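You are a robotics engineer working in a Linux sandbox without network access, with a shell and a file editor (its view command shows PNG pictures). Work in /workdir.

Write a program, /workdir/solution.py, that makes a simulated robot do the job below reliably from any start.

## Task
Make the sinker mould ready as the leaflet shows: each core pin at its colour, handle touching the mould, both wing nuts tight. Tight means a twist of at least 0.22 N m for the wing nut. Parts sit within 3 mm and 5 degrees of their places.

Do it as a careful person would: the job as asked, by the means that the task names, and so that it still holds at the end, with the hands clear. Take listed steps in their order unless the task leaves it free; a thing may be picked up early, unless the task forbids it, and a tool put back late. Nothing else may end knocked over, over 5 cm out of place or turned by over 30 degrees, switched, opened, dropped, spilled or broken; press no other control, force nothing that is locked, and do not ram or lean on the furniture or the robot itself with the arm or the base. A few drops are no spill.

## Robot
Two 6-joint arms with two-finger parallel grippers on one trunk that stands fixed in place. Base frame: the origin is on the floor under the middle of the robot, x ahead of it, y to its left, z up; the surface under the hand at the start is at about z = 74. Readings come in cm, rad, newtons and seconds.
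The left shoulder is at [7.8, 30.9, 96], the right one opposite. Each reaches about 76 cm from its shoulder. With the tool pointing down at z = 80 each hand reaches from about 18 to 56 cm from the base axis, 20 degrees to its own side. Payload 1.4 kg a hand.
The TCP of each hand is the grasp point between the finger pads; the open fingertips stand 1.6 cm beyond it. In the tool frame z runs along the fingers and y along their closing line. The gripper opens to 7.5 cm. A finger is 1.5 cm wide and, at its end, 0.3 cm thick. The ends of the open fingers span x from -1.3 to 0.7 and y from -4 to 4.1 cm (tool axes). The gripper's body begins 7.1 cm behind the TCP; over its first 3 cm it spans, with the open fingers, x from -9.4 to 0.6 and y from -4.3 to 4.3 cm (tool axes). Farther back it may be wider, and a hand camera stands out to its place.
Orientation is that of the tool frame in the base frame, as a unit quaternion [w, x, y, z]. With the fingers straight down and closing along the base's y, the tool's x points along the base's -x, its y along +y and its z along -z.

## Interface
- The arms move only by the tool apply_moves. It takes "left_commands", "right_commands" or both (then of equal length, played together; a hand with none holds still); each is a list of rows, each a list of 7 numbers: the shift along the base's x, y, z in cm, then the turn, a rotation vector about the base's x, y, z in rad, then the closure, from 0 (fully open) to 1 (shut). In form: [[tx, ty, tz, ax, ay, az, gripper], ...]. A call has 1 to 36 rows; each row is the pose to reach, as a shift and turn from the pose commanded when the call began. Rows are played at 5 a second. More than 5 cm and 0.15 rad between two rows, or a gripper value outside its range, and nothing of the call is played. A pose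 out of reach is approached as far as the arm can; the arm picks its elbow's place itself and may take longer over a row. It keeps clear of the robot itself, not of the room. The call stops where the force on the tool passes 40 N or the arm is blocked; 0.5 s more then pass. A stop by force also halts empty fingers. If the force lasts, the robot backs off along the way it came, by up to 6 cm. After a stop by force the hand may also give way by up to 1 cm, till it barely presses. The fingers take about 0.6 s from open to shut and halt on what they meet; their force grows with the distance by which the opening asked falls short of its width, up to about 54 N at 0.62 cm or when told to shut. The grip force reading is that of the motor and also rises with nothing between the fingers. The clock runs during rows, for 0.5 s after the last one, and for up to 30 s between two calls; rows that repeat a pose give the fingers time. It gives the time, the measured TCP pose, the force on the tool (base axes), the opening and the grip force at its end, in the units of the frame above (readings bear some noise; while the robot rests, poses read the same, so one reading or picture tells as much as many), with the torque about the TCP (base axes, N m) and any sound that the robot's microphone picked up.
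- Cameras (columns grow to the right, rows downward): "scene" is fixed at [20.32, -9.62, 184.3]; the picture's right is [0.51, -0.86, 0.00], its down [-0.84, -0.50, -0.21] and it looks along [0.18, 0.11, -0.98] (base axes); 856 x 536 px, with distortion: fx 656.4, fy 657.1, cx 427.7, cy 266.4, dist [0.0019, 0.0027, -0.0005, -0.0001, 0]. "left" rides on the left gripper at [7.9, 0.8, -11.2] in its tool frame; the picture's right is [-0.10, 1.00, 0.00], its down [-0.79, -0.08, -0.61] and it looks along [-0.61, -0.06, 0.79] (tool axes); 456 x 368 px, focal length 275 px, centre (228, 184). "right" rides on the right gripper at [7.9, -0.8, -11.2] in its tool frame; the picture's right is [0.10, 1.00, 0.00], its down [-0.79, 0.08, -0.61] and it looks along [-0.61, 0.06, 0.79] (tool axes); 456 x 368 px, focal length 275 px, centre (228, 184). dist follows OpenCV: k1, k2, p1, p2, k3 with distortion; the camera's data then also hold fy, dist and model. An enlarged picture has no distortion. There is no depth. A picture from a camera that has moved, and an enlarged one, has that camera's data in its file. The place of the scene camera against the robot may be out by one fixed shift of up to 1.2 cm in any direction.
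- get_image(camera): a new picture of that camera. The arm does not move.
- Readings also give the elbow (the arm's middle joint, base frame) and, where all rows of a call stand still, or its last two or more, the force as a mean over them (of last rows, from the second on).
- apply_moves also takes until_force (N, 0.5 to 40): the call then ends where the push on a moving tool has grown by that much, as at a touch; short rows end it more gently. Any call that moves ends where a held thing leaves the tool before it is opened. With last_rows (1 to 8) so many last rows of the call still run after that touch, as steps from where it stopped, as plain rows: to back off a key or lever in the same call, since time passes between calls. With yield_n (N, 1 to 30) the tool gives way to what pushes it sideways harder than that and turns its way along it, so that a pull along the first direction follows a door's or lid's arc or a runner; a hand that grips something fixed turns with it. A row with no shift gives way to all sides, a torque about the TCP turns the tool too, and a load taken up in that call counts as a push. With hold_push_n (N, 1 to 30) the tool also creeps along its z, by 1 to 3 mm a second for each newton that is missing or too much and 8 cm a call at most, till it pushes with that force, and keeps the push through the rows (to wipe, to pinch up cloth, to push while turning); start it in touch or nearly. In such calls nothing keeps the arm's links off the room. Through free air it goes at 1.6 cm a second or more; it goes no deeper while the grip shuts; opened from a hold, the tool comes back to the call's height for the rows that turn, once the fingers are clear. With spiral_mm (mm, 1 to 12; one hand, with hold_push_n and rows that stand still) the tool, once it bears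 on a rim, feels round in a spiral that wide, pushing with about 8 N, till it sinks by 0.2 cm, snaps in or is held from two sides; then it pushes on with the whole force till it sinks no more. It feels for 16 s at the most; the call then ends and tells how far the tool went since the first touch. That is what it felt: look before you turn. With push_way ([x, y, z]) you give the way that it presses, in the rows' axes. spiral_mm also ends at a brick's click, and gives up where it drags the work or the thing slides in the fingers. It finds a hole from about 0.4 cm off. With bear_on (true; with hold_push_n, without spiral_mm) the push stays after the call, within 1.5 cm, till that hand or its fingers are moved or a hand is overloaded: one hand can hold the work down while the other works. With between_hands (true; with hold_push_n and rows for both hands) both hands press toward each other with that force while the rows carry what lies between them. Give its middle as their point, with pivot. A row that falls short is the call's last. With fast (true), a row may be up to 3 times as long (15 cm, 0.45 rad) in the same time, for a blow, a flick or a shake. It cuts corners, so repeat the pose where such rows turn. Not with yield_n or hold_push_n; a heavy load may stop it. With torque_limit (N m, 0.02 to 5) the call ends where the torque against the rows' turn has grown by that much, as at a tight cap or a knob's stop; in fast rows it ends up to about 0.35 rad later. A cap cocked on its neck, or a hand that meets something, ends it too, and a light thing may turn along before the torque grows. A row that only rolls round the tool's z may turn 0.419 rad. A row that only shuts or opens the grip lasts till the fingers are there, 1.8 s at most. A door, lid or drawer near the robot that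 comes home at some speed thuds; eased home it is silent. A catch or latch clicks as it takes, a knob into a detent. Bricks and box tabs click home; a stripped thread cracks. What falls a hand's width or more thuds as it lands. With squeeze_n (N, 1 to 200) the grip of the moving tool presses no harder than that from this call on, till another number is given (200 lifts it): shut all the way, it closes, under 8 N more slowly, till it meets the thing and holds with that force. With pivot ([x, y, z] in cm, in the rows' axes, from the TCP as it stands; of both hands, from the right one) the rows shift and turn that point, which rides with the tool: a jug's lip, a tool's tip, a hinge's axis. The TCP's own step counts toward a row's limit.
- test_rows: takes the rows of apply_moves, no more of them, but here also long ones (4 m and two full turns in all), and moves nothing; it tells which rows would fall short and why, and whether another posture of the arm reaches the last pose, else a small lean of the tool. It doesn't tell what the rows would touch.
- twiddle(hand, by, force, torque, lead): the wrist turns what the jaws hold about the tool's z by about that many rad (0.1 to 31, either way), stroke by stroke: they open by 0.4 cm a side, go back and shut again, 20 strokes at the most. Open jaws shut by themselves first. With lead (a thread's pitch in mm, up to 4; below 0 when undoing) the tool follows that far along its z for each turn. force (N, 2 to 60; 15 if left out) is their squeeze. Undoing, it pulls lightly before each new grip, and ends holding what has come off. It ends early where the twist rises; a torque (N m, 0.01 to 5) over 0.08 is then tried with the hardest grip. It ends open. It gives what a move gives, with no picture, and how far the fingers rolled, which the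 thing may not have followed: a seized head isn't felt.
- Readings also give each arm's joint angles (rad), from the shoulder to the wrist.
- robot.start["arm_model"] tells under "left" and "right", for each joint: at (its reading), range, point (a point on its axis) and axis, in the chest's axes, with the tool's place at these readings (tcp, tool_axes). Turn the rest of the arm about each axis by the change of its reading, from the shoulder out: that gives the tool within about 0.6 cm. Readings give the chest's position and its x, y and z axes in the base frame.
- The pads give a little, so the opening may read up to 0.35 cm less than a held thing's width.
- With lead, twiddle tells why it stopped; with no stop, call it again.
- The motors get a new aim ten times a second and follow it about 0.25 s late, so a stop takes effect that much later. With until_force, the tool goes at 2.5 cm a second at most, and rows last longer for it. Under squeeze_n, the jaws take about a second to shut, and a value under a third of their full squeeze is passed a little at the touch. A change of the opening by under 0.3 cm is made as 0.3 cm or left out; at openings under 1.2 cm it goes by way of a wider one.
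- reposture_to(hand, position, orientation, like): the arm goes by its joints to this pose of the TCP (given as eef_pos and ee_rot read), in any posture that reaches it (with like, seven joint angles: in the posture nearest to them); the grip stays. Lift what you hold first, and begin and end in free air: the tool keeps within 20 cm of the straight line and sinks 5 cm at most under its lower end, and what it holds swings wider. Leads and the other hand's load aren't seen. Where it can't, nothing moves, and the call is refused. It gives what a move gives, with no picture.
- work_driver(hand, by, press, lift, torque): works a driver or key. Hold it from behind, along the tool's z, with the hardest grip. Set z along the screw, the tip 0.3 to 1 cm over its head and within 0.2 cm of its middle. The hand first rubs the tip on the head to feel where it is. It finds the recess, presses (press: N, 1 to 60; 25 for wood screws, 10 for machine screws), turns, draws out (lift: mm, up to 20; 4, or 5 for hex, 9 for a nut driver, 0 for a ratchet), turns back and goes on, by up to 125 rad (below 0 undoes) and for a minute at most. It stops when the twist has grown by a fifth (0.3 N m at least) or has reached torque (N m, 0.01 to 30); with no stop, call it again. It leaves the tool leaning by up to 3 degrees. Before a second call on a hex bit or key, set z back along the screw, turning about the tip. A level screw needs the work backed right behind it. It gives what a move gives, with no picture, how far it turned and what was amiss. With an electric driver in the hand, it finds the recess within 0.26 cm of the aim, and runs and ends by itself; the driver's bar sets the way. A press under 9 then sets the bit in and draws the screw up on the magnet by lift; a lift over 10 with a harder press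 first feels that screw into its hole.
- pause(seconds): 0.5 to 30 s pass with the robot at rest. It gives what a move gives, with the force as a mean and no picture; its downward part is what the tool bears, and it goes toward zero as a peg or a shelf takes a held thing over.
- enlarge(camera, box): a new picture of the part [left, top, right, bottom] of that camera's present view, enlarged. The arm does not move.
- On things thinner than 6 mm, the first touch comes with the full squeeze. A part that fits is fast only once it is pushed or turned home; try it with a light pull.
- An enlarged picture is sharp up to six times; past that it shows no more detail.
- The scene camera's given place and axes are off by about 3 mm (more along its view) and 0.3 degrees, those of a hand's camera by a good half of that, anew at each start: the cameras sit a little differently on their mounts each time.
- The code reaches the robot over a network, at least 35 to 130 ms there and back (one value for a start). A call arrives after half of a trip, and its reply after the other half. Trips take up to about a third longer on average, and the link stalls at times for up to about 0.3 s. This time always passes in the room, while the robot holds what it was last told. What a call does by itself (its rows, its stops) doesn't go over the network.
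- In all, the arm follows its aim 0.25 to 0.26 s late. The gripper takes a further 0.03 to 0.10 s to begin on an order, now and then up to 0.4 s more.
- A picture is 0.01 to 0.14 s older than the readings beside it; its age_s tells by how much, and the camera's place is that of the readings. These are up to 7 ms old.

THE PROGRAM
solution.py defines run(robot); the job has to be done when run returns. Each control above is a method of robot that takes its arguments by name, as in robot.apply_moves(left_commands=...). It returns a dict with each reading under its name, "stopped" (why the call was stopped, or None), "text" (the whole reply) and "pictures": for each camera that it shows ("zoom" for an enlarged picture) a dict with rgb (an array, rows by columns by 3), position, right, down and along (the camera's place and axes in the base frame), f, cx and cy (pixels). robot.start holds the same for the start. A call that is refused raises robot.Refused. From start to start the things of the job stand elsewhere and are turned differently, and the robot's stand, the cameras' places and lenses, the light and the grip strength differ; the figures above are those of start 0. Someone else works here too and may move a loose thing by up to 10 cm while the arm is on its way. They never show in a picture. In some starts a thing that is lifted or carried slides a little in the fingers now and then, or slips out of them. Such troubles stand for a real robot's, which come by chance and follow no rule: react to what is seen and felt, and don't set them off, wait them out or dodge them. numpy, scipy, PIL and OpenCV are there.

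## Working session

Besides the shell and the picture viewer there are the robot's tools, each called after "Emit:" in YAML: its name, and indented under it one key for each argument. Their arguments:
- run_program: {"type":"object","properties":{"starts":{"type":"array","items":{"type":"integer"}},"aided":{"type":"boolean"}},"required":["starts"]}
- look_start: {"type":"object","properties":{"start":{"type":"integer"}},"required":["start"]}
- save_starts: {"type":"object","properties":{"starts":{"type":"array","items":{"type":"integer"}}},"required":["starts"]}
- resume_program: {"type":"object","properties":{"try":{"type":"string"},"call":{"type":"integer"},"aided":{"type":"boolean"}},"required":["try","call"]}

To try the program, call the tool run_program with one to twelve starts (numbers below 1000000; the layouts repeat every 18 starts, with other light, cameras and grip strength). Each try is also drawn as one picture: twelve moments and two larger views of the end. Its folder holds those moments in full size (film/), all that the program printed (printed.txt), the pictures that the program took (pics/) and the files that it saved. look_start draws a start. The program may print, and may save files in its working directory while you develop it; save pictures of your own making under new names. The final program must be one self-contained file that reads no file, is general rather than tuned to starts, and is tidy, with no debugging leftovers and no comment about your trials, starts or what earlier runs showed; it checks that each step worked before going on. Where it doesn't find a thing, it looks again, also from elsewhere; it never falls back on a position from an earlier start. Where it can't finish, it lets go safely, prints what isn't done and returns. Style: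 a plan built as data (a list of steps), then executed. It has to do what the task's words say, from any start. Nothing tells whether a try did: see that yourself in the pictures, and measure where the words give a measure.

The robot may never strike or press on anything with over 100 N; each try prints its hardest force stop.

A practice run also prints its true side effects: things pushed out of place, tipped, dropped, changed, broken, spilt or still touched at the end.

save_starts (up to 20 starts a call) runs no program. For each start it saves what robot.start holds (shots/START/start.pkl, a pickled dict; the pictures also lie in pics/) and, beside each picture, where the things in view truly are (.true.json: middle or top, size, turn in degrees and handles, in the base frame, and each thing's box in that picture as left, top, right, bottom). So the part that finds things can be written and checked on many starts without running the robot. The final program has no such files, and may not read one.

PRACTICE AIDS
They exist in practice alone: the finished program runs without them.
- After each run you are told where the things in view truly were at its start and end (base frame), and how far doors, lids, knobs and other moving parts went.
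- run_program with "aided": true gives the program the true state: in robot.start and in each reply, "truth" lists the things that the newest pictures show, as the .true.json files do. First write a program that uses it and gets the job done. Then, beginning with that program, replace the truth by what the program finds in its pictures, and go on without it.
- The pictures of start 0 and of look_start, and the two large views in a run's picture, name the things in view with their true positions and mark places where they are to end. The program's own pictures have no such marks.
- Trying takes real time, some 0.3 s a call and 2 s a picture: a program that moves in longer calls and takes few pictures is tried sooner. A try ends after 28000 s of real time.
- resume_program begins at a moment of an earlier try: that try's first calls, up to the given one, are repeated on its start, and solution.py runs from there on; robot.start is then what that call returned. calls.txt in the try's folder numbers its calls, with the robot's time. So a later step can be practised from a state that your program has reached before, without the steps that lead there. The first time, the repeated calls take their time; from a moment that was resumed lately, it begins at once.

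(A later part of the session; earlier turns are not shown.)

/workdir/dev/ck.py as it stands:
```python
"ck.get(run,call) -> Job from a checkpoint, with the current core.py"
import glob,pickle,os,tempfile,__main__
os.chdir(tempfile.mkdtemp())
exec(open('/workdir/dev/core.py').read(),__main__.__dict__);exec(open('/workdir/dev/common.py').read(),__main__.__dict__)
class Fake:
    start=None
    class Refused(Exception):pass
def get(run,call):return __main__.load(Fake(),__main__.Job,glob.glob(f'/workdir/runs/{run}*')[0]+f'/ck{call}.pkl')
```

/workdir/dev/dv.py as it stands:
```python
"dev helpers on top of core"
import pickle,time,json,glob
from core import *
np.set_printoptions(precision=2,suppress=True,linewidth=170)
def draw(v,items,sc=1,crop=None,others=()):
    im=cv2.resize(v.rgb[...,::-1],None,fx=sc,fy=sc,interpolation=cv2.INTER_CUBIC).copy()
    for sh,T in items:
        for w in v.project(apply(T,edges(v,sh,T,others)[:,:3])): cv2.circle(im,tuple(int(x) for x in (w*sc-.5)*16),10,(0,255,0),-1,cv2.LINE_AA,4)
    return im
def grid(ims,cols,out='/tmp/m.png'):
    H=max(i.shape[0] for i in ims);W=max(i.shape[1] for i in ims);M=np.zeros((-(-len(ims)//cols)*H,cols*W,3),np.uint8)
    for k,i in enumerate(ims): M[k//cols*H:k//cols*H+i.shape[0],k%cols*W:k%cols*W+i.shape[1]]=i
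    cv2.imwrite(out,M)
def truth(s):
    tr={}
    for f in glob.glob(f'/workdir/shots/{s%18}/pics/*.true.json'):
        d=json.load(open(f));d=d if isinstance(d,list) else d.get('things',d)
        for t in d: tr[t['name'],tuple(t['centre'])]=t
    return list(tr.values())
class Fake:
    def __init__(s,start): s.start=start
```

```bash
cd /workdir/dev; cat p40_shapes.py p93_slide.py
```

```text
# ---------------------------------------------------------------- the things (cm)
# Boards and mould: x along the length to the robot's right, y away from the robot, z up.

TABLE, BOARD, BLOCK = 74.0, 1.2, 3.0
GROOVES = (np.arange(6) - 2.5) * 3.0
HOLES = {side: vec(-9.8 * s, 1.6, 0) for side, s in SIDE.items()}
STUDS = {side: vec(-11.4 * s, -0.6, 0) for side, s in SIDE.items()}
STUD_TOP, TOP_THICK, WASHER_THICK = 3.3, 1.4, 0.4
SHAFTS = {'red': 0.115, 'yellow': 0.16, 'blue': 0.21}
ORANGE = vec(0.7, -0.2, -0.7, 0, 0)
SHEET = rot(EX * rad(58)) @ EY


def label_place(i):
    return vec(GROOVES[i], -6.8, -2.18)


def make_mould():
    """The origin is the middle of the block's upper face."""
    solids = [box((-12.8, 12.8), (-2.8, 2.8), (-2.2, 0)), box((-14, 14), (-7.8, 3.4), (-BLOCK, -2.2)),
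              box((-8.97, 8.97), (-5.19, -4.21), (-2.2, -0.83))]
    marks = line((-13.7, -7.75, -2.33), (13.7, -7.75, -2.33), [EZ], weight=0.3)
    marks += line((-12.7, -2.8, -2.18), (12.7, -2.8, -2.18), [-EY], weight=0.3)
    for y in (-5.19, -4.21):
        marks += line((-8.9, y, -0.83), (8.9, y, -0.83), [EZ], weight=0.3, step=0.45)
    for side, s in (('left', -1), ('right', 1)):
        solids.append(turned([(0, 0.4), (STUD_TOP - 0.2, 0.4), (STUD_TOP, 0.29)], STUDS[side], n=16))
        marks += line((12.8 * s, -2.8, 0), (12.8 * s, 2.8, 0), [EZ, s * EX], -s * EX, BRIGHT, step=0.2)
        marks += line((12.8 * s, -2.8, -0.1), (12.8 * s, -2.8, -2.1), [-EY, s * EX])
        marks += line((14 * s, -7.4, -2.33), (14 * s, 2.9, -2.33), [EZ], weight=0.3)
        marks += ring(HOLES[side], 0.516, DARK, n=24) + ring(STUDS[side] + STUD_TOP * EZ, 0.29, weight=0.5, n=16)
        for a, b in zip([-12.8, *(GROOVES + 0.5)], [*(GROOVES - 0.5), 12.8]):
            marks += line((a, 2.8 * s, 0), (b, 2.8 * s, 0), [EZ, s * EY], -s * EY, BRIGHT, step=0.25)
        for i in range(6):
            at = label_place(i)
            marks += line(at + (1.28 * s, -0.5, 0), at + (1.28 * s, 0.5, 0), [EZ], -s * EX, COLOUR, step=0.2)
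            marks += line(at + (-1, 0.745 * s, 0), at + (1, 0.745 * s, 0), [EZ], -s * EY, COLOUR, step=0.25)
    return Shape(solids, marks)


def make_top():
    """The origin is the middle of the lower face."""
    h, marks = TOP_THICK, line((-12.8, -2.8, 0), (12.8, -2.8, 0), [-EY], weight=0.5)
    for side, s in (('left', -1), ('right', 1)):
        marks += line((12.8 * s, -2.8, h), (12.8 * s, 2.8, h), [EZ, s * EX], step=0.2)
        marks += line((12.8 * s, -2.8, 0), (12.8 * s, 2.8, 0), [s * EX], weight=0.5)
        marks += line((-12.8, 2.8 * s, h), (12.8, 2.8 * s, h), [EZ, s * EY])
        marks += line((12.8 * s, -2.8, 0.1), (12.8 * s, -2.8, h - 0.1), [-EY, s * EX], step=0.2)
        marks += ring(HOLES[side] + h * EZ, 0.537) + ring(STUDS[side] + h * EZ, 0.467)
        marks += line((9 * s, -2.8, 0.68), (9 * s, -2.8, 1.1), [-EY], -s * EX, ORANGE, step=0.1)
        marks += line((-8.8, -2.8, 0.89 + 0.31 * s), (8.8, -2.8, 0.89 + 0.31 * s), [-EY], -s * EZ, ORANGE)
    for x in GROOVES:
        marks += ring(vec(x, 0, h), 0.67, weight=0.5)
    return Shape([box((-12.8, 12.8), (-2.8, 2.8), (0, h))], marks)


def make_board(x, y, free):
    """A board whose edges show up to y = free."""
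    marks = []
    for s in (-1, 1):
        marks += line((x * s, -y, 1.12), (x * s, free, 1.12), [EZ], -s * EX, BRIGHT, step=0.3)
        if s * y <= free:
            marks += line((-x, y * s, 1.12), (x, y * s, 1.12), [EZ], -s * EY, BRIGHT, step=0.4)
    return [box((-x, x), (-y, y), (0, BOARD))], marks


SLOTS = [frame(((i - 2.5) * 3.6, -2.9, 2.85), turn_between(EZ, EY)) for i in range(6)]
HOLDERS = [vec(x, 7.2, BOARD) for x in (-4, 4)]
WASHER_PEGS = [vec(x, -4.5, 2.1) for x in (-10, -5)]
TOP_REST = frame((0, 4.5, 2.2))


def make_pin_board():
    solids, marks = make_board(12, 9.5, 9.5)
    for y0, y1, z, slot in ((0.9, 1.5, 3.0, 0.3), (-5.72, -5.12, 2.5, 0.85)):
        for i in range(7):
            a, b = max(-10.8, (i - 3.5) * 3.6 + slot), min(10.8, (i - 2.5) * 3.6 - slot)
            solids.append(box((a, b), (y0, y1), (BOARD, z)))
            marks += line((a, y0, z), (b, y0, z), [EZ], weight=0.5) + line((a, y1, z), (b, y1, z), [EZ], weight=0.5)
    for at in HOLDERS:
        solids.append(turned([(0, 1.1), (0.78, 1.1)], at, n=16))
        marks += ring(at + 0.78 * EZ, 1.09, weight=0.5) + ring(at + 0.78 * EZ, 0.555)
    return Shape(solids, marks)


def make_clamp_board(free):
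    solids, marks = make_board(13.5, 8.5, free)
    solids += [turned([(BOARD, 0.35), (top, 0.35)], vec(x, -4.5, 0), n=8) for x, top in ((-10, 2.4), (-5, 2.4), (2, 1.95), (9.5, 1.95))]
    solids += [box((x - 0.5, x + 0.5), (1.0, 8.0), (BOARD, 2.2)) for x in (-6, 6)]
    return Shape(solids, marks)


def make_leaflet():
    """The origin is the middle of the lower edge of the sheet, which leans back."""
    face, marks = unit(np.cross(EX, SHEET)), line((-21, 0, 0.1), (21, 0, 0.1), [-EY, EZ], SHEET, BRIGHT, step=0.6)
    for s in (-1, 1):
        marks += line(21 * s * EX, 21 * s * EX + 20 * SHEET, [face], -s * EX, BRIGHT, step=0.6)
    return Shape([Solid([x * EX + corner for x in (-21, 21) for corner in (0 * EY, 19 * EY, 29.7 * SHEET)])], marks)


def make_pin(r):
    """The origin is the handle's shoulder, and z runs along the shaft."""
    return Shape([turned([(-3.1, 0.47), (-2.8, 0.72), (-0.2, 0.72), (0, 0.52)], look=COLOUR, n=24),
                  turned([(0, r), (6.0, r), (6.3, 0.7 * r)], look=GREY, n=12)])


def make_nut():
    """The origin is the middle of the lower face, and x runs along the wings."""
    wing = [(0.7, 0.25), (1.14, 0.25), (1.96, 1.04), (2.06, 1.27), (1.95, 1.72), (1.76, 1.9), (1.53, 1.88), (0.7, 1.1)]
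    hub = turned([(0, 0.8), (0.04, 0.83), (1.04, 0.83), (1.08, 0.8)], look=BRASS)
    wings = [Solid([(s * x, y, z) for x, z in wing for y in (-0.16, 0.16)], BRASS) for s in (-1, 1)]
    return Shape([hub] + wings, ring(1.08 * EZ, 0.43, n=24) + ring(0 * EZ, 0.46, n=24, normal=-EZ))


FINGER = np.array([(1.6, -0.62, 0.275), (-1.14, -2.65, 0.75), (-5.5, -4.7, 2.5), (-7.1, -5.6, 2.6)])  # z, back edge, thickness
FINGER_FRONT = 0.61


@functools.lru_cache(64)
def make_gripper(width):
    """Fingers and body in the tool frame."""
    solids = [box((-9.4, 0.6), (-6.5, 6.5), (-13, -6.4))]
    for s in (-1, 1):
        cuts = [[(x, s * (width / 2 + y), z) for x in (back, FINGER_FRONT) for y in (0, thick)] for z, back, thick in FINGER]
        solids += [Solid(cuts[0] + cuts[1], DARK), Solid(cuts[1] + cuts[2], DARK), Solid(cuts[2] + cuts[3])]
    return Shape(solids)


@functools.lru_cache(64)
def gripper_skin(width):
    """Points all over the hand, its camera and wrist, each with the extra room that it wants."""
    points = []
    for z in np.r_[np.arange(1.6, -1.2, -0.25), np.arange(-1.5, -7, -0.6)]:
        back, thick = (np.interp(-z, -FINGER[:, 0], FINGER[:, i]) for i in (1, 2))
        for x in np.linspace(back, FINGER_FRONT, int((FINGER_FRONT - back) / (0.25 if z > -1.2 else 0.6)) + 2):
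            points += [(x, s * (width / 2 + y), z, 0) for s in (-1, 1) for y in (0, thick)]
    for x in np.linspace(-2.65, -9.4, 12):  # The brackets that carry the fingers.
        z = np.interp(x, (-9.4, -4.8, -2.65), (-4.9, -3.2, -1.14))
        points += [(x, s * (width / 2 + y), z, 0.1) for s in (-1, 1) for y in (0, np.interp(-z, -FINGER[:, 0], FINGER[:, 2]))]
    for xs, ys, zs in (((-9.4, 0.6), (-5.5, 5.5), (-10, -7.1)), ((6.6, 9.2), (-2, 2), (-12.7, -9.9)), ((-9, 0), (-4, 4), (-26, -14))):
        points += [(x, y, z, 0.5) for x in np.linspace(*xs, 6) for y in np.linspace(*ys, 6) for z in zs]
    return np.array(points)


MOULD, TOP, PIN_BOARD, NUT, LEAFLET = make_mould(), make_top(), make_pin_board(), make_nut(), make_leaflet()
CLAMP_BOARD, BARE_BOARD = make_clamp_board(3), make_clamp_board(8.5)  # With the top on it, and without.
LABELS, STRIPE = Shape([box((-9, 9), (-7.6, -6), (-2.2, -2.18))]), Shape([box((-9, 9), (-2.82, -2.8), (0.55, 1.25))])
CLOSED_MOULD = Shape(MOULD.solids + TOP.solids, np.vstack([MOULD.marks, TOP.marks]))
PINS = {colour: make_pin(r) for colour, r in SHAFTS.items()}
DOWEL = Shape([turned([(-1.4, 0.41), (-1.17, 0.5), (1.17, 0.5), (1.4, 0.41)], look=BRASS)],
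              ring(1.4 * EZ, 0.41, weight=0.7) + ring(-1.4 * EZ, 0.41, weight=0.7, normal=-EZ))
WASHER = Shape([turned([(-0.2, 1.04), (-0.14, 1.1), (0.14, 1.1), (0.2, 1.04)])],
               [row for s in (-1, 1) for r, z, n in ((0.44, 0.2, 28), (1.07, 0.17, 64)) for row in ring(s * z * EZ, r, n=n, normal=s * EZ)])
# ---------------------------------------------------------------- sliding the fixtures

HANDY = 46.0  # How far ahead of the robot the mould is easy to work on.
HANDLES = {'mould': [stud + (STUD_TOP - 0.7) * EZ for stud in STUDS.values()], 'clamp board': WASHER_PEGS[1:]}
FRONTS = {'mould': [vec(x, -2.8, -1.0) for x in (-11.4, 11.4)], 'clamp board': [vec(x, -8.5, 0.6) for x in (-10, 10)]}
FOOTING = 12.0  # The radius at which the table's friction holds a fixture against turning.


class Slider(Fitter):
    """Slides a fixture over the table, one end at a time."""

    def lanes(self, fixture, most):
        """For each thing on the table, how far, up to so much, the fixture can come toward the robot without nearing it."""
        low, high = fixture.shape.points.min(0), fixture.shape.points.max(0)
        rim = np.array([(x, low[1] + y, low[2] + 0.5) for x in np.linspace(low[0] - 1, high[0] + 1, 21) for y in (0, 4, 8)])
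        lanes = {}
        for thing in (thing for thing in (*self.fixtures, *self.parts) if thing is not fixture):
            rooms = [thing.shape.distances(thing.T, apply(fixture.T, rim - way * EY)).min() for way in np.arange(0, most + 1)]
            lanes[thing] = min([most] + [way - 1 for way, room in enumerate(rooms) if room < min(1.0, rooms[0] - 0.1)])
        return lanes

    def stance(self, point, depth, way, width, leans):
        """The arm and the tool frame that best bring the fingertips to a point, and along a way from there."""
        frames = [tool_for(point, spin[:3, 1], rad(lean), depth) for spin in SPINS for lean in leans]
        options = [(max(strain(arm, shifted(T, by)) for by in (0 * way, way, 2 * EZ)), arm, T) for arm in self.arms.values() for T in frames]
        for cost, arm, T in sorted(options, key=lambda option: option[0]):
            if cost < math.inf and clearance(T, width, self.obstacles()) > 0.2:
                return arm, T
        raise Trouble('neither arm can get at it')

    def approach(self, arm, fixture, T, width):
        """Brings the tool to a frame at the fixture from above."""
        pose, arm.closure = inv(fixture.T) @ T, 1 - width / JAWS
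        self.travel(arm, shifted(T, 4.5 * EZ))
        if fixture not in self.look(arm):
            raise Trouble('it is not where it was')
        arm.line_to(shifted(fixture.T @ pose, 0.2 * EZ), 0.7)
        arm.settle(fixture.T @ pose, (0, 0, 1), 0.25, 0.18, 3)

    def pull(self, fixture, handle, way):
        """Takes a stud or a peg between the fingers and draws it along."""
        arm, T = self.stance(apply(fixture.T, handle), 0.6, way, 4.4, range(0, 51, 5))
        self.approach(arm, fixture, T, 4.4)
        arm.grip(0)
        if not 0.4 < arm.width < 2.5:
            raise Trouble('the fingers missed their hold')
        self.drag(arm, fixture, handle, way, 0.0)
        self.let_go(arm, 4.4)

    def shove(self, fixture, front, way):
        """Pushes a point of the front along with the shut fingers, leaning so that their sloping edge stands upright."""
        ahead, point = fixture.T[:3, 1], apply(fixture.T, front)
        arm, T = self.stance(point - 1.6 * ahead, 0.3, way + ahead, 0, (35, 40))
        self.approach(arm, fixture, T, 0)
        self.drag(arm, fixture, front, way, ahead @ (apply(fixture.T, front) - apply(arm.tool(), (FINGER[0, 1], 0, FINGER[0, 0]))))
        arm.line_to(shifted(arm.tool(), -ahead), 0.5, free=False)
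        arm.line_to(shifted(arm.tool(), 5 * EZ), 0.8, free=False)
        arm.resync()

    def drag(self, arm, fixture, point, way, play):
        """Moves the hand that bears on a point of the fixture after so much play, and reckons how the fixture follows."""
        start, lever = shifted(arm.tool(), play * unit(way)), fixture.T[:3, :3] @ (point * (1, 1, 0))
        with contextlib.suppress(Stopped):
            arm.haul(way + play * unit(way))
        moved = gap(arm.tool(), start)[:3] * (1, 1, 0)
        turn = np.cross(lever, moved) / (FOOTING ** 2 + lever @ lever)
        fixture.forget(nudge(fixture.T, np.r_[moved + lever - rot(turn) @ lever, turn]), vec(0.8, 0.8, rad(4)))

    def slide_to(self, fixture, goal, method):
        """Pulls or shoves a fixture till it is about level with a goal frame. Tells whether it is."""
        for part in self.parts:
            if part.anchor is fixture and not part.home and not self.rides_on(part, fixture):
                part.put(self.pin_board, part.T, part.spread)
        points, way = (HANDLES[fixture.name], -goal[:3, 1]) if method == self.pull else (FRONTS[fixture.name], goal[:3, 1])
        least, idle = math.inf, 0
        while idle < 3:
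            left = [way @ (apply(goal, point) - apply(fixture.T, point)) for point in points]
            if max(left) < 1.2:
                return True
            least, idle = min(least, sum(left)), idle + (sum(left) > least - 0.7)
            try:
                method(fixture, points[np.argmax(left)], way * min(max(left), max(left) - min(left) + 6))
            except Trouble as trouble:
                print('sliding the %s: %s' % (fixture.name, trouble))
                self.recover()
            self.check_fixtures([fixture])
        return False

    def rides_on(self, part, fixture):
        under = part.middle() * (1, 1, 0) + (TABLE + 0.5) * EZ
        return fixture.shape.distances(fixture.T, under[None])[0] < 0
```

```bash
cd /workdir/dev; cat p95_job.py
```

```text
# ---------------------------------------------------------------- the job

# A step: the part that it is about, if any, that part's seat in the mould's frame, the method that gets it there,
# and the titles of the earlier steps whose parts it covers.
Step = namedtuple('Step', 'title part seat method covers', defaults=[()])

# How a part goes in: the heights over its seat at which it enters, is surely in, and may be let go;
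# then the height from which it is lowered, and the tolerances there across (cm) and in its turn (degrees).
Entry = namedtuple('Entry', 'meets caught releases approach')
ENTRIES = {'dowel': Entry(1.6, 0.95, [0.8], (0.35, 0.05, 1.5)),
           'top': Entry(STUD_TOP, STUD_TOP - 0.8, [0.2, 0.7, 1.2, 1.8, 2.4], (0.5, 0.06, (1, 1, 0.3))),
           'washer': Entry(1.9, 1.25, [1.0], (0.35, 0.06, 2)),
           'nut': Entry(0.8, 0.2, [0.0], (0.35, 0.06, 2))}
GONE = np.full(6, 99.0)


class Job(Slider):
    """Carries out steps, and keeps track of which of them hold."""

    def __init__(self, robot):
        super().__init__(robot)
        self.plan, self.done = [], {}

    # The methods of the steps.

    def draw_mould(self, step):
        """Slides the mould to where the arms work well, as far as the table before it is free."""
        way = min(self.lanes(self.mould, self.mould.T[0, 3] - HANDY).values())
        if way > 2.5:
            self.slide_to(self.mould, self.mould.T @ frame(-way * EY), self.pull)
        self.done[step.title] = self.mould

    def draw_board(self, step):
        """Slides the clamp board nearer while the top lies on it beyond the arms' reach."""
        board = self.clamp_board
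        for top in 2 * self.loose('top'):
            if self.rides_on(top, board) and not self.hold_for(top, top.T, top.T):
                for thing, way in self.lanes(board, 6).items():
                    if way < 6 and thing in self.parts:
                        self.move_aside(thing)
                self.slide_to(board, board.T @ frame(-min(self.lanes(board, 6).values()) * EY), self.pull)
        self.done[step.title] = board

    def put_back(self, step, fixture):
        if not self.slide_to(fixture, self.origins[fixture.name] @ frame(-1.5 * EY), self.shove):
            raise Trouble('the %s would not slide back' % fixture.name)
        self.done[step.title] = fixture

    def return_mould(self, step):
        self.put_back(step, self.mould)

    def return_board(self, step):
        self.put_back(step, self.clamp_board)

    def hold_for(self, part, pose, goal, firm=False):
        """A move that grips a part in a pose and lets go of it at a goal, or None."""
        return best_move(list(self.arms.values()), part.kind, pose, lambda held: [(goal, 0)], self.obstacles(part), firm=firm)

    def bring(self, step, rises):
        """Takes up the step's part. Gives the arm, the seat as the part is turned, and the height and opening at which to let go."""
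        alike = SPINS if step.part == 'nut' else KINDS[step.part].alike
        move = self.fetch(step.part, [(self.mould.T @ shifted(step.seat, rise * EZ) @ turn, rise - rises[0]) for rise in rises for turn in alike])
        goal = inv(self.mould.T) @ move.goal
        return move.arm, frame(step.seat[:3, 3], goal), goal[2, 3] - step.seat[2, 3], move.release

    def hover(self, arm, goal):
        self.travel(arm, self.mould.T @ goal @ inv(self.held))

    def put_on(self, step):
        """Lets a part down into its hole or over its studs."""
        entry = ENTRIES[step.part]
        arm, seat, rise, opening = self.bring(step, entry.releases)
        self.hover(arm, shifted(seat, (entry.meets + 2.5) * EZ))
        point = seat[:3, 3] * (1, 1, 0) + EZ * (0 if step.part == 'dowel' else STUD_TOP)
        self.engage(arm, shifted(seat, entry.meets * EZ), point, entry.meets - entry.caught, entry.approach)
        if step.part == 'top':
            self.sink(arm, shifted(seat, rise * EZ))
        if step.part == 'nut':
            seat = flat(*seat[:3, 3], yaw_of(self.placed(arm)))
        self.leave(arm, step, seat, opening)

    def lay_in(self, step):
        """Lays a pin in its groove and slides it in."""
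        arm, seat, _, opening = self.bring(step, [0.0])
        self.hover(arm, shifted(seat, 2.5 * EZ))
        for _ in range(4):
            self.align(arm, shifted(seat, -0.4 * EY), seat[:3, 3] * (1, 0, 0), 0.45, 0.05, (2, 2, 0.6))
            arm.feel(2)
            arm.feel(1.5, 1.5)
            self.watch(arm, seat[:3, 3])
            miss = gap(self.placed(arm), seat)
            if abs(miss[0]) < 0.15 and miss[2] < 0.25:
                self.slide_in(arm, seat)
                return self.leave(arm, step, seat, opening)
        raise Trouble('the %s would not lie in its groove' % step.part)

    def slide_in(self, arm, seat):
        """Pushes the pin in the hand along its groove till its handle touches the mould."""
        for force in (3, 4, 6):
            arm.push(self.mould.T[:3, :3] @ vec(0, force, -1))
            self.watch(arm, seat[:3, 3])
            if self.placed(arm)[1, 3] > seat[1, 3] - 0.1:
                return

    def tighten(self, step):
        nut = self.done[step.covers[-1]]
        self.screw_down(nut, self.mould.T @ step.seat)
        self.done[step.title] = nut

    def leave(self, arm, step, seat, opening):
        """Lets go of the step's part on its seat."""
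        part = self.holding
        self.let_go(arm, opening)
        part.put(self.mould, self.mould.T @ seat, spread_of(0.03, 0.5))
        part.home, self.done[step.title] = True, part

    # Checks and repairs.

    def miss(self, arm, part):
        """How far a part is off its seat, as a nudge in the mould's axes, seen from where the arm last looked.

        It is GONE if the part does not show where it should, and None if too little of that place shows."""
        view, others = self.close_up(arm, part)
        if part.name == 'dowel' and any(other.name == 'top' for other in self.done.values()):
            end = apply(part.T, [0.25 * spin[:3, 0] + 1.4 * EZ * np.sign(part.T[2, 2]) for spin in SPINS])
            if not view.inside(view.project(end)).all() or arm.gripper()[0].blocks(arm.tool(), view.camera[:3, 3], end, 0.2).any():
                return None
            return np.zeros(6) if paint_at(view, end) else GONE
        if len(edges(view, part.shape, part.T, others)) < (350 if part.name == 'top' else 45):
            return None
        if part.name == 'nut':
            return np.zeros(6) if self.read_nut(arm, part) and part.local[2, 3] < STUD_TOP - 0.5 else GONE
        leeway = spread_of((0.04, 0.4, 0.08) if part.kind.name == 'pin' else (0.04, 0.04, 0.4), 4, self.mould.T)
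        spread = leeway + self.mould.doubt(arm, part.middle())
        seen = max((sight(view, others, part.shape, part.T, spread, reach) for reach in (0, 0.6)), key=lambda s: s.quality * s.count)
        return turned_by(self.mould.T).T @ gap(seen.T, part.T) if seen.quality > (0.45 if part.name == 'washer' else 0.6) else GONE

    def inspect(self, part):
        """The part's miss, looked at again from other sides while it seems to be off its seat."""
        misses = []
        for bearing in (None, 0, 30, -30):
            if bearing is not None:
                self.go_and_see(part.middle(), 30 if part.name == 'top' else 20, bearing)
            miss = self.miss(self.active, part) if self.active else None
            if miss is not None:
                if seated(part, miss):
                    return miss
                misses.append(miss)
        return min(misses, key=norm, default=np.zeros(6))

    def ease_down(self, arm, seat):
        """Levels the top in the hand over the pins' handles, and lowers it."""
        arm.payload = KINDS['top'].mass
        for _ in range(2):
            arm.line_to(self.mould.T @ shifted(seat, vec(0, 0.2, 1.3)) @ inv(self.held), 0.25, free=False)
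            self.watch(arm, seat[:3, 3])
        self.sink(arm, shifted(seat, 0.2 * EZ))

    def regrip(self, part, miss, rise, method):
        """Grips a part that is off its seat, and brings it to so high over that by a method. Tells whether an arm could."""
        seat, pose = part.local, nudge(part.T, turned_by(self.mould.T) @ miss)
        move = self.hold_for(part, pose, shifted(part.T, rise * EZ), firm=True)
        if move:
            part.put(self.mould, pose, spread_of((0.04, 0.15, 0.08), 1, self.mould.T))
            try:
                self.grasp(part, move)
                method(move.arm, seat)
                self.let_go(move.arm, move.release)
            except Trouble:
                self.recover()
            part.put(self.mould, self.mould.T @ seat, spread_of(0.03, 0.5))
            self.look(move.arm)
        return move is not None

    def mend(self, part, miss, attempt):
        """Brings a pin or the top home if it is just short of its seat. Tells whether that was tried."""
        if part.name == 'top' and norm(miss[:2]) < 0.4 and miss[2] < 2:
            if attempt > 1 or not self.regrip(part, miss, 0.2, self.ease_down):
                self.look(self.press(vec(np.clip(-300 * miss[4], -6, 6), np.clip(30 * miss[3], -1.7, 1.7), TOP_THICK)))
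            return True
        short = part.kind.name == 'pin' and max(abs(miss[0]), abs(miss[2])) < 0.2 and abs(miss[1]) < 1.5
        return short and self.regrip(part, miss * (0, 1, 0, 0, 0, 0), 0, self.slide_in)

    def sits(self, part):
        """Whether the part is on its seat, after some mending if it needs that and is not clamped."""
        miss = self.inspect(part)
        for attempt in range(0 if any(step.method is Job.tighten and step.title in self.done for step in self.plan) else 5):
            if not seated(part, miss) and self.mend(part, miss, attempt):
                miss = self.inspect(part)
        return seated(part, miss / 2)

    def review(self, titles):
        """Makes sure that the parts of these steps are on their seats, and finds those that are not."""
        astray = []
        if self.active and titles:
            self.look(self.active)
        for part, title in {self.done[title]: title for title in titles}.items():
            if not self.sits(part):
                self.undo(part)
                self.refind(part)
                astray.append(title)
        if astray:
            raise Trouble('not as it should be: ' + '; '.join(astray))

    def undo(self, part):
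        """Counts the steps about this part as not done."""
        self.done = {title: other for title, other in self.done.items() if other is not part}
        part.home, self.mould.closed = False, self.mould.closed and part.name != 'top'

    def move_aside(self, part):
        """Moves a part to a free piece of the table. Tells whether an arm could."""
        kind, arms = part.kind, list(self.arms.values())
        for rest, spot in itertools.product(kind.rests, self.free_spots(part)):
            move = best_move(arms, kind, part.T, functools.partial(set_downs, kind, rest, spot, part.T), self.obstacles(part))
            if move:
                self.undo(part)
                self.pick(part, move)
                self.set_down(move.arm, move.goal, move.release, at_rest(kind, rest, move.goal, spot))
                return True
        return False

    def uncover(self, step):
        """Takes off what has been put over a step's seat."""
        for later in reversed(self.plan):
            if later.title in self.done and step.title in later.covers:
                part = self.done[later.title]
                if part.name == 'nut' and part.local[2, 3] < 2.3:
                    raise Trouble('the nut over it is screwed on')
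                self.uncover(later)
                if not self.move_aside(part):
                    raise Trouble('the %s over it cannot be taken off' % part.name)

    def clear_mould(self, step):
        """Takes off what has fallen on the mould, unless it is the very part that the step needs."""
        over = apply(self.mould.T, [(x, y, z) for x in range(-12, 13) for y in range(-4, 3) for z in (0.5, 1.9)])
        for part in [part for part in self.parts if not part.home]:
            if self.loose(step.part) != [part] and part.shape.distances(part.T, over).min() < 0.4:
                self.move_aside(part)

    # The run.

    def carry_out(self, plan):
        """Does the first step that does not hold, till all do or one keeps failing. One that fits no part is then passed over."""
        self.plan, troubles = plan, Counter()
        while True:
            step = next((step for step in plan if step.title not in self.done and (step.part or troubles[step.title] < 2)), None)
            try:
                if step is None:
                    return self.review([step.title for step in plan if step.part not in (None, 'dowel')])
                if troubles[step.title] in (2, 4):
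                    self.check_fixtures(self.fixtures)
                self.clear_mould(step)
                self.uncover(step)
                self.review(step.covers)
                step.method(self, step)
                self.review([step.title, *step.covers] if step.part else [])
                self.mould.closed |= step.part == 'top'
            except Trouble as trouble:
                title = step.title if step else 'last look'
                print('%s: %s' % (title, trouble))
                troubles[title] += 1
                self.recover()
                if troubles[title] > 6:
                    return


def seated(part, miss):
    if part.kind.name == 'pin':
        return miss[1] > -0.14 and norm(miss[:3]) < 0.22 and norm(miss[[3, 5]]) < rad(2.5)
    shift, tilt = {'top': (0.14, 2), 'washer': (0.4, 12)}.get(part.name, (0.2, 4))
    return norm(miss[:3]) < shift and norm(miss[3:5]) < rad(tilt)


def make_plan(colours):
    """The leaflet's steps, for the colours of the labels from left to right."""
    dowels = [Step(side + ' dowel in its hole', 'dowel', frame(HOLES[side] - 0.2 * EZ), Job.put_on) for side in SIDE]
    pins = [Step('%s pin in groove %d' % (colour, i + 1), colour + ' pin', frame((GROOVES[i], -2.8, 0), turn_between(EZ, EY)), Job.lay_in)
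            for i, colour in enumerate(colours)]
    top = [Step('top on the mould', 'top', frame(), Job.put_on, [step.title for step in dowels + pins])]
    washers = [Step(side + ' washer on its stud', 'washer', frame(STUDS[side] + 1.6 * EZ), Job.put_on, [top[0].title])
               for side in SIDE]
    nuts = [Step(side + ' nut on its stud', 'nut', frame(STUDS[side] + 2.5 * EZ), Job.put_on, [washer.title])
            for side, washer in zip(SIDE, washers)]
    tight = [Step(side + ' nut tight', 'nut', frame(STUDS[side] + 1.8 * EZ), Job.tighten, [*nut.covers, nut.title])
             for side, nut in zip(SIDE, nuts)]
    near = [Step('mould within reach for the ' + parts, None, None, Job.draw_mould) for parts in ('dowels', 'pins')]
    return [near[0], *dowels, near[1], *pins,
            Step('top within reach', None, None, Job.draw_board), *top, Step('clamp board in its place', None, None, Job.return_board),
            *washers, *nuts, *tight, Step('mould in its place', None, None, Job.return_mould)]


def run(robot):
    job, plan = Job(robot), None
    for _ in range(2):
        try:
            plan = plan or make_plan(job.take_stock())
        except Trouble as trouble:
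            print('looking over the bench: %s' % trouble)
            job.recover()
    if plan:
        job.carry_out(plan)
    for arm in job.arms.values():
        with contextlib.suppress(Trouble):
            job.park(arm)
    undone = [step.title for step in plan if step.title not in job.done] if plan else ['the whole job']
    print('Not done: ' + '; '.join(undone) if undone else 'The mould is ready.')
```

```bash
cd /workdir/dev; cat p30_vision.py; cat t42.py
```

```text
# ---------------------------------------------------------------- model-based vision

# What an edge looks like from outside to inside, over the channels red, green, blue, yellowness, colourfulness.
ANY, BRIGHT, DARK = np.zeros(5), vec(0.6, 0.6, 0.6, 0, 0), vec(-0.6, -0.6, -0.6, 0, 0)
BRASS, GREY, COLOUR = vec(0, 0, 0, 1, 0), vec(0, 0, 0.5, -1, -0.5), vec(0, 0, 0, 0, 1)


class Solid:
    """A convex piece. With a look, its outline counts as an edge of the shape."""

    def __init__(self, points, look=None):
        self.points, self.look = np.asarray(points, float), look
        self.planes = np.unique(np.round(ConvexHull(self.points).equations, 4), axis=0)
        self.middle = (self.points.max(0) + self.points.min(0)) / 2
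        self.radius = np.linalg.norm(self.points - self.middle, axis=1).max()

    def blocks(self, eye, ray, far, grow):
        """Which of the rays from the eye enter the piece before they are `far` long."""
        to = self.middle - eye
        hit = to @ to - (ray @ to) ** 2 < (self.radius + abs(grow)) ** 2
        if hit.any():
            rate = ray[hit] @ self.planes[:, :3].T
            t = (grow - self.planes[:, 3] - self.planes[:, :3] @ eye) / np.where(abs(rate) < 1e-9, 1e-9, rate)
            enter, leave = np.where(rate < 0, t, -1e9).max(1), np.where(rate >= 0, t, 1e9).min(1)
            hit[hit] = (enter < leave) & (enter < far[hit]) & (leave > 0)
        return hit

    def distance(self, P):
        """A lower bound of the points' distances from the piece, below 0 inside it."""
        return (P @ self.planes[:, :3].T + self.planes[:, 3]).max(-1)


def box(x, y, z, look=None):
    return Solid([(a, b, c) for a in x for b in y for c in z], look)


def turned(profile, at=(0, 0, 0), axis=EZ, look=None, n=32):
    """A body of revolution from (height, radius) pairs."""
    R = turn_between(EZ, axis)
    angles = np.arange(n) * 2 * math.pi / n
    return Solid([at + R @ vec(r * math.cos(a), r * math.sin(a), h) for h, r in profile for a in angles], look)


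def line(a, b, faces, inward=(0, 0, 0), look=ANY, weight=1.0, step=0.3):
    """Edge samples as rows: point, tangent, the normals of two faces, the inward side, look, weight."""
    a, b = np.array(a, float), np.array(b, float)
    n = max(2, round(norm(b - a) / step))
    return [np.r_[a + (b - a) * (i + 0.5) / n, unit(b - a), faces[0], faces[-1], inward, look, weight] for i in range(n)]


def ring(middle, r, look=ANY, weight=1.0, n=20, normal=EZ):
    """Edge samples round a level circle."""
    outs = [vec(math.cos(a), math.sin(a), 0) for a in (np.arange(n) + 0.5) * 2 * math.pi / n]
    return [np.r_[middle + r * out, np.cross(EZ, out), normal, normal, -r * out, look, weight] for out in outs]


class Shape:
    """A rigid thing: convex pieces, and edges marked on them."""

    def __init__(self, solids, marks=()):
        self.solids, self.marks = solids, np.array(marks).reshape(-1, 21)
        self.points = np.vstack([s.points for s in solids])
        self.radius = np.linalg.norm(self.points, axis=1).max()

    def blocks(self, T, eye, P, grow):
        ray = (P - eye) @ T[:3, :3]
        far, eye = np.linalg.norm(ray, axis=1), apply(inv(T), eye)
        return np.any([s.blocks(eye, ray / far[:, None], far - 0.05, grow) for s in self.solids], axis=0)

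    def distances(self, T, P, limit=2.0):
        """The points' distances from the shape, up to a limit."""
        P, result = apply(inv(T), P), np.full(len(P), limit)
        for s in self.solids:
            near = ((P - s.middle) ** 2).sum(1) < (s.radius + limit) ** 2
            if near.any():
                result[near] = np.minimum(result[near], s.distance(P[near]))
        return result


class View:
    """A picture, with the camera's frame in whatever frame the fit is made."""

    def __init__(self, picture, camera):
        self.rgb, self.f, self.centre = picture['rgb'], picture['f'], vec(picture['cx'], picture['cy'])
        self.camera = camera
        self.size = vec(*self.rgb.shape[1::-1])
        c = cv2.GaussianBlur(self.rgb.astype(np.float32), (0, 0), 0.8)
        r, g, b = cv2.split(c)
        wood = float(np.clip(np.median((g[::8, ::8] + 1) / (b[::8, ::8] + 1)), 1.3, 2.0))
        self.channels = [r, g, b, 1.5 * (g - wood * b), np.maximum(np.maximum(r, g), b) - np.minimum(np.minimum(r, g), b)]

    def moved(self, camera):
        other = copy.copy(self)
        other.camera = camera
        return other

    def project(self, P):
        X = apply(inv(self.camera), P)
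        return self.centre + self.f * X[..., :2] / np.maximum(X[..., 2:], 0.1)

    def ray(self, pixel):
        pixel = np.asarray(pixel, float)
        return np.concatenate([(pixel - self.centre) / self.f, np.ones(pixel.shape[:-1] + (1,))], -1) @ self.camera[:3, :3].T

    def on_level(self, pixel, z):
        ray, eye = self.ray(pixel), self.camera[:3, 3]
        return eye + ray * (z - eye[2]) / np.minimum(ray[..., 2:], -1e-3)

    def inside(self, pixel, margin=3):
        return ((pixel > margin) & (pixel < self.size - margin)).all(-1)

    def feature(self, look):
        return sum(float(w) * c for w, c in zip(look, self.channels))

    def sample(self, pixel):
        """The channels at an array (a, b, 2) of picture points."""
        at = (pixel - 0.5).astype(np.float32)
        return np.stack([cv2.remap(c, at, None, cv2.INTER_LINEAR, borderMode=cv2.BORDER_REPLICATE) for c in self.channels], -1)


def outline(view, solid, T, spacing=4.0):
    """Points on a convex piece's outline, with the picture's inward normals there."""
    u = view.project(apply(T, solid.points))
    hull = cv2.convexHull(u.astype(np.float32), returnPoints=False).ravel()
    hull = np.r_[hull, hull[0]]
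    side = np.diff(u[hull], axis=0)
    run = np.r_[0, np.cumsum(np.linalg.norm(side, axis=1) + 1e-9)]
    count = int(np.clip(run[-1] / spacing, 12, 140))
    s = (np.arange(count) + 0.5) * run[-1] / count
    i = np.searchsorted(run, s) - 1
    t = ((s - run[i]) / (run[i + 1] - run[i]))[:, None]
    return solid.points[hull[i]] * (1 - t) + solid.points[hull[i + 1]] * t, unit(side[i])[:, ::-1] * (-1, 1)


def edges(view, shape, T, others=()):
    """The shape's edge points that show: in its own frame, with picture normals, looks and weights."""
    eye = view.camera[:3, 3]
    own_eye = apply(inv(T), eye)
    found = [np.zeros((0, 11))]
    if len(shape.marks):
        M = shape.marks
        back = unit(own_eye - M[:, :3])
        M = M[np.maximum((back * M[:, 6:9]).sum(1), (back * M[:, 9:12]).sum(1)) > 0.12]
        M = M[~shape.blocks(T, eye, apply(T, M[:, :3]), -0.06)]
        u, along, inward = (view.project(apply(T, M[:, :3] + 0.01 * d)) for d in (0, M[:, 3:6], M[:, 12:15]))
        n = unit(along - u)[:, ::-1] * (1, -1)
        found.append(np.c_[M[:, :3], n * np.where((n * (inward - u)).sum(1) < 0, -1, 1)[:, None], M[:, 15:]])
    for solid in shape.solids:
        if solid.look is not None:
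            P, n = outline(view, solid, T)
            free = np.ones(len(P), bool)
            for other in shape.solids:
                if other is not solid:
                    far = np.linalg.norm(P - own_eye, axis=1) + (1e3 if other.look is solid.look else 0.05)
                    free &= ~other.blocks(own_eye, unit(P - own_eye), far, 0.02)
            found.append(np.c_[P, n, np.tile(solid.look, (len(P), 1)), np.ones(len(P))][free])
    E = np.vstack(found)
    E = E[view.inside(view.project(apply(T, E[:, :3])))]
    for other, frame_of_other in others:
        E = E[~other.blocks(frame_of_other, eye, apply(T, E[:, :3]), 0.07)]
    return E


def contrast(slope, look):
    """How strongly the slopes (point, step, channel) show edges of the points' looks."""
    signed = np.maximum((slope * look[:, None]).sum(-1), 0)
    return np.where(look.any(1)[:, None], signed, np.linalg.norm(slope[..., :3], axis=-1))


def seek(view, u, n, look, reach):
    """For each edge point, the offset along its normal to the best edge within reach, and that edge's strength."""
    step = max(0.5, reach / 12)
    k = np.arange(-reach - 2 * step, reach + 2.01 * step, step)
    along = n[:, ::-1] * (1, -1)
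    profile = sum(view.sample(u[:, None] + k[None, :, None] * n[:, None] + j * along[:, None]) for j in (-1.5, 0, 1.5)) / 3
    m = contrast(profile[:, 2:] - profile[:, :-2], look) / math.sqrt(2 * step)
    k = k[2:-2]
    a, b, c = m[:, :-2], m[:, 1:-1], m[:, 2:]
    score = (b > a) * (b >= c) * b * np.exp(-0.5 * (k / (0.7 * reach)) ** 2)
    best = np.arange(len(u)), score.argmax(1)
    a, b, c = a[best], b[best], c[best]
    return k[best[1]] + step * np.clip(0.5 * (a - c) / np.minimum(a - 2 * b + c, -1e-6), -0.5, 0.5), b * (score[best] > 0)


def outlined(view, shape, T, others):
    """The share of the shape's edge points that lie on an edge of any look, as those of a shiny thing may."""
    E = edges(view, shape, T, others)
    offset, strength = seek(view, view.project(apply(T, E[:, :3])), E[:, 3:5], 0 * E[:, 5:10], 3)
    return np.mean((abs(offset) < 1.5) & (strength > 4))


def motion(view, T, E):
    """How far each edge point moves along its normal, in pixels, for a nudge of T."""
    P = apply(T, E[:, :3])
    X = apply(inv(view.camera), P)
    g = np.c_[E[:, 3:5], -(E[:, 3:5] * X[:, :2]).sum(1) / X[:, 2]] * (view.f / X[:, 2:]) @ view.camera[:3, :3].T
    return np.c_[g, np.cross(P - T[:3, 3], g)]


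Fit = namedtuple('Fit', 'T quality count information pull')


def fit(views, shape, T, spread, others=(), reaches=(8, 5, 3, 2, 2), start=None, bloom=0.01):
    """Fits the shape's pose to the views. spread is the covariance of the nudge from T that is thought likely,
    and bloom the pixels by which the shape may look too large or too small all round.

    quality is the share of the edge points that found an edge where they belong; information and pull are the
    normal equations of the pictures alone, for a nudge of the fitted pose."""
    prior, expected = np.linalg.inv(spread), T
    T = T if start is None else start
    for reach in reaches:
        seen = []
        for view in views:
            E = edges(view, shape, T, others)
            if len(E):
                u = view.project(apply(T, E[:, :3]))
                offset, strength = seek(view, u, E[:, 3:5], E[:, 5:10], reach)
                seen.append((view, E, u + offset[:, None] * E[:, 3:5], strength))
        if not seen:
            return Fit(expected, 0.0, 0, np.zeros((6, 6)), np.zeros(6))
        strength = np.concatenate([s[3] for s in seen])
        weight = np.concatenate([s[1][:, 10] for s in seen])
        outward = np.concatenate([((m - view.project(T[:3, 3])) * E[:, 3:5]).sum(1) for view, E, m, _ in seen])
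        outward = outward / max(abs(outward).max(), 1)
        for _ in range(4):
            r = np.concatenate([((m - view.project(apply(T, E[:, :3]))) * E[:, 3:5]).sum(1) for view, E, m, _ in seen])
            J = np.vstack([motion(view, T, E) for view, E, _, _ in seen])
            w = weight * np.minimum(strength / 12, 1) / (1 + (r / (0.35 * reach)) ** 2) ** 2 * min(1, 150 / len(r))
            K = np.c_[J, bloom * np.ones(len(r)), 10 * bloom * outward, r]
            N = K.T @ (K * w[:, None])
            N = N - N[:, 6:8] @ np.linalg.solve(N[6:8, 6:8] + np.eye(2), N[6:8])
            H, g = N[:6, :6], N[:6, 8]
            step = np.linalg.solve(H + prior, g + prior @ gap(expected, T))
            T, g = nudge(T, step), g - H @ step
    good = (abs(r) < 0.5 * reaches[-1]) & (strength > 4)
    return Fit(T, float(weight @ good / weight.sum()), int(good.sum()), H, g)


def spread_of(shift, turn, R=np.eye(3)):
    """Covariance of a nudge from its standard deviations (cm, degrees) along the axes R."""
    S = np.zeros((6, 6))
    S[:3, :3] = R[:3, :3] @ np.diag(np.ones(3) * np.square(shift)) @ R[:3, :3].T
    S[3:, 3:] = R[:3, :3] @ np.diag(np.ones(3) * np.square(np.radians(turn))) @ R[:3, :3].T
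    return S


def slide(view, shape, T, reach, others=(), step=1.0):
    """The pose, shifted across the view by up to reach pixels, at which the shape's edges match best, and a score."""
    E = edges(view, shape, T, others)
    if len(E) < 8:
        return T, 0.0
    E = E[np.linspace(0, len(E) - 1, min(len(E), 120)).astype(int)]
    u = view.project(apply(T, E[:, :3]))
    k = np.arange(-reach, reach + 0.01, step)
    grid = np.stack(np.meshgrid(k, k), -1).reshape(-1, 2)
    at, across = u[:, None] + grid, E[:, None, 3:5] * max(1.0, 0.75 * step)
    score = E[:, 10] @ np.minimum(contrast(view.sample(at + across) - view.sample(at - across), E[:, 5:10]), 30) / E[:, 10].sum()
    best = (score * (1 - 0.1 * (grid ** 2).sum(1) / reach ** 2)).argmax()
    depth = apply(inv(view.camera), apply(T, E[:, :3]))[:, 2].mean()
    return nudge(T, np.r_[view.camera[:3, :2] @ grid[best] * depth / view.f, 0, 0, 0]), float(score[best])
"closed mould: best fit in recorded pictures. t42.py try x y yaw call..."
import ck,sys,glob,os,json,cv2,builtins,pickle
from __main__ import *
import __main__ as M
from dv import grid
import numpy as np
def pics(run):
    d=sorted(glob.glob(f"/workdir/runs/{run}*"))[0];calls=[l.split() for l in open(d+'/calls.txt')]
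    P=sorted((f for f in glob.glob(d+'/pics/*.png') if '/000_' not in f),key=lambda f:int(os.path.basename(f).split('_')[0]))
    return {int(c[0]):p for c,p in zip([c for c in calls if c[-1] in('get_image','enlarge')][-len(P):],P)}
def view_of(f):
    d=json.load(open(f[:-4]+'.json'));d['rgb']=cv2.imread(f)[...,::-1].copy()
    U,_,V=np.linalg.svd(np.array([d['right'],d['down'],d['along']]).T);return M.View(d,M.frame(d['position'],U@V))
R=ck.Fake();R.start=pickle.load(open('/workdir/shots/0/start.pkl','rb'));B=M.Job(R)
plan=M.make_plan(['blue','red','yellow','red','blue','yellow'])
def scene(view,T,hand):
    tool=view.camera@M.inv(B.arms[hand].lens)
    return [(M.make_gripper(0.0),tool)]+[(M.KINDS[s.part].shape,T@s.seat) for s in plan if s.part and s.part!='top' and 'nut on' not in s.title]
def best_fit(view,T,hand,shape):
    sp=M.spread_of(2,4);F=[]
    for turn in(0,5,-5,10,-10):
      for reach in(24,64):
        T1=M.slide(view,shape,T@M.flat(0,0,0,M.rad(turn)),reach,scene(view,T,hand)[:1],max(1,reach/16))[0]
        T1=M.fit([view],shape,T,sp,scene(view,T1,hand),(8,6,4,3),T1).T
        F.append(M.fit([view],shape,T,sp,scene(view,T1,hand),(4,3,2),T1))
    return max(F,key=lambda f:f.quality*f.count**.5)
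if __name__=='__main__' and len(sys.argv)>4:
    P=pics(sys.argv[1]);x,y,yaw=map(float,sys.argv[2:5]);T=M.flat(x,y,77,M.rad(yaw))@M.frame((0,2.1,0));ims=[]
    for c in map(int,sys.argv[5:]):
        view=view_of(P[c]);hand=P[c].split('_')[-1][:-4];f=best_fit(view,T,hand,M.CLOSED_MOULD)
        E=M.edges(view,M.CLOSED_MOULD,f.T,scene(view,f.T,hand));u=view.project(M.apply(f.T,E[:,:3]));o,s=M.seek(view,u,E[:,3:5],E[:,5:10],2)
        im=cv2.resize(view.rgb[...,::-1],None,fx=2,fy=2,interpolation=cv2.INTER_CUBIC)
        for p,g in zip(u,(abs(o)<1)&(s>4)):cv2.circle(im,(int(2*p[0]),int(2*p[1])),1,(0,255,0) if g else (255,0,255),-1)
        ims.append(im[:420]);builtins.print(c,hand,round(f.quality,2),f.count,len(E),M.gap(f.T,T).round(2))
    cv2.imwrite('/tmp/m.png',np.vstack([np.hstack(ims[i:i+2]) for i in range(0,len(ims)-1,2)]))
```

```bash
cd /workdir/dev; cat r; ./r t42.py 064_start409 62.3 -10.5 -91 1572 1574 1576 1594
```

```text
#!/bin/bash
PYTHONPATH=/workdir/dev:$PYTHONPATH exec python "$@"
1572 left 0.8 726 948 [-0.52 -1.8   2.98 -0.07 -0.06 -0.05]
1574 left 0.83 787 981 [-0.9  -2.55  1.72 -0.08 -0.02 -0.05]
1576 left 0.8 696 949 [-0.2  -1.45  3.58 -0.07 -0.08 -0.05]
1594 right 0.81 775 988 [ 0.   -0.34  0.07 -0.   -0.01 -0.  ]
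```

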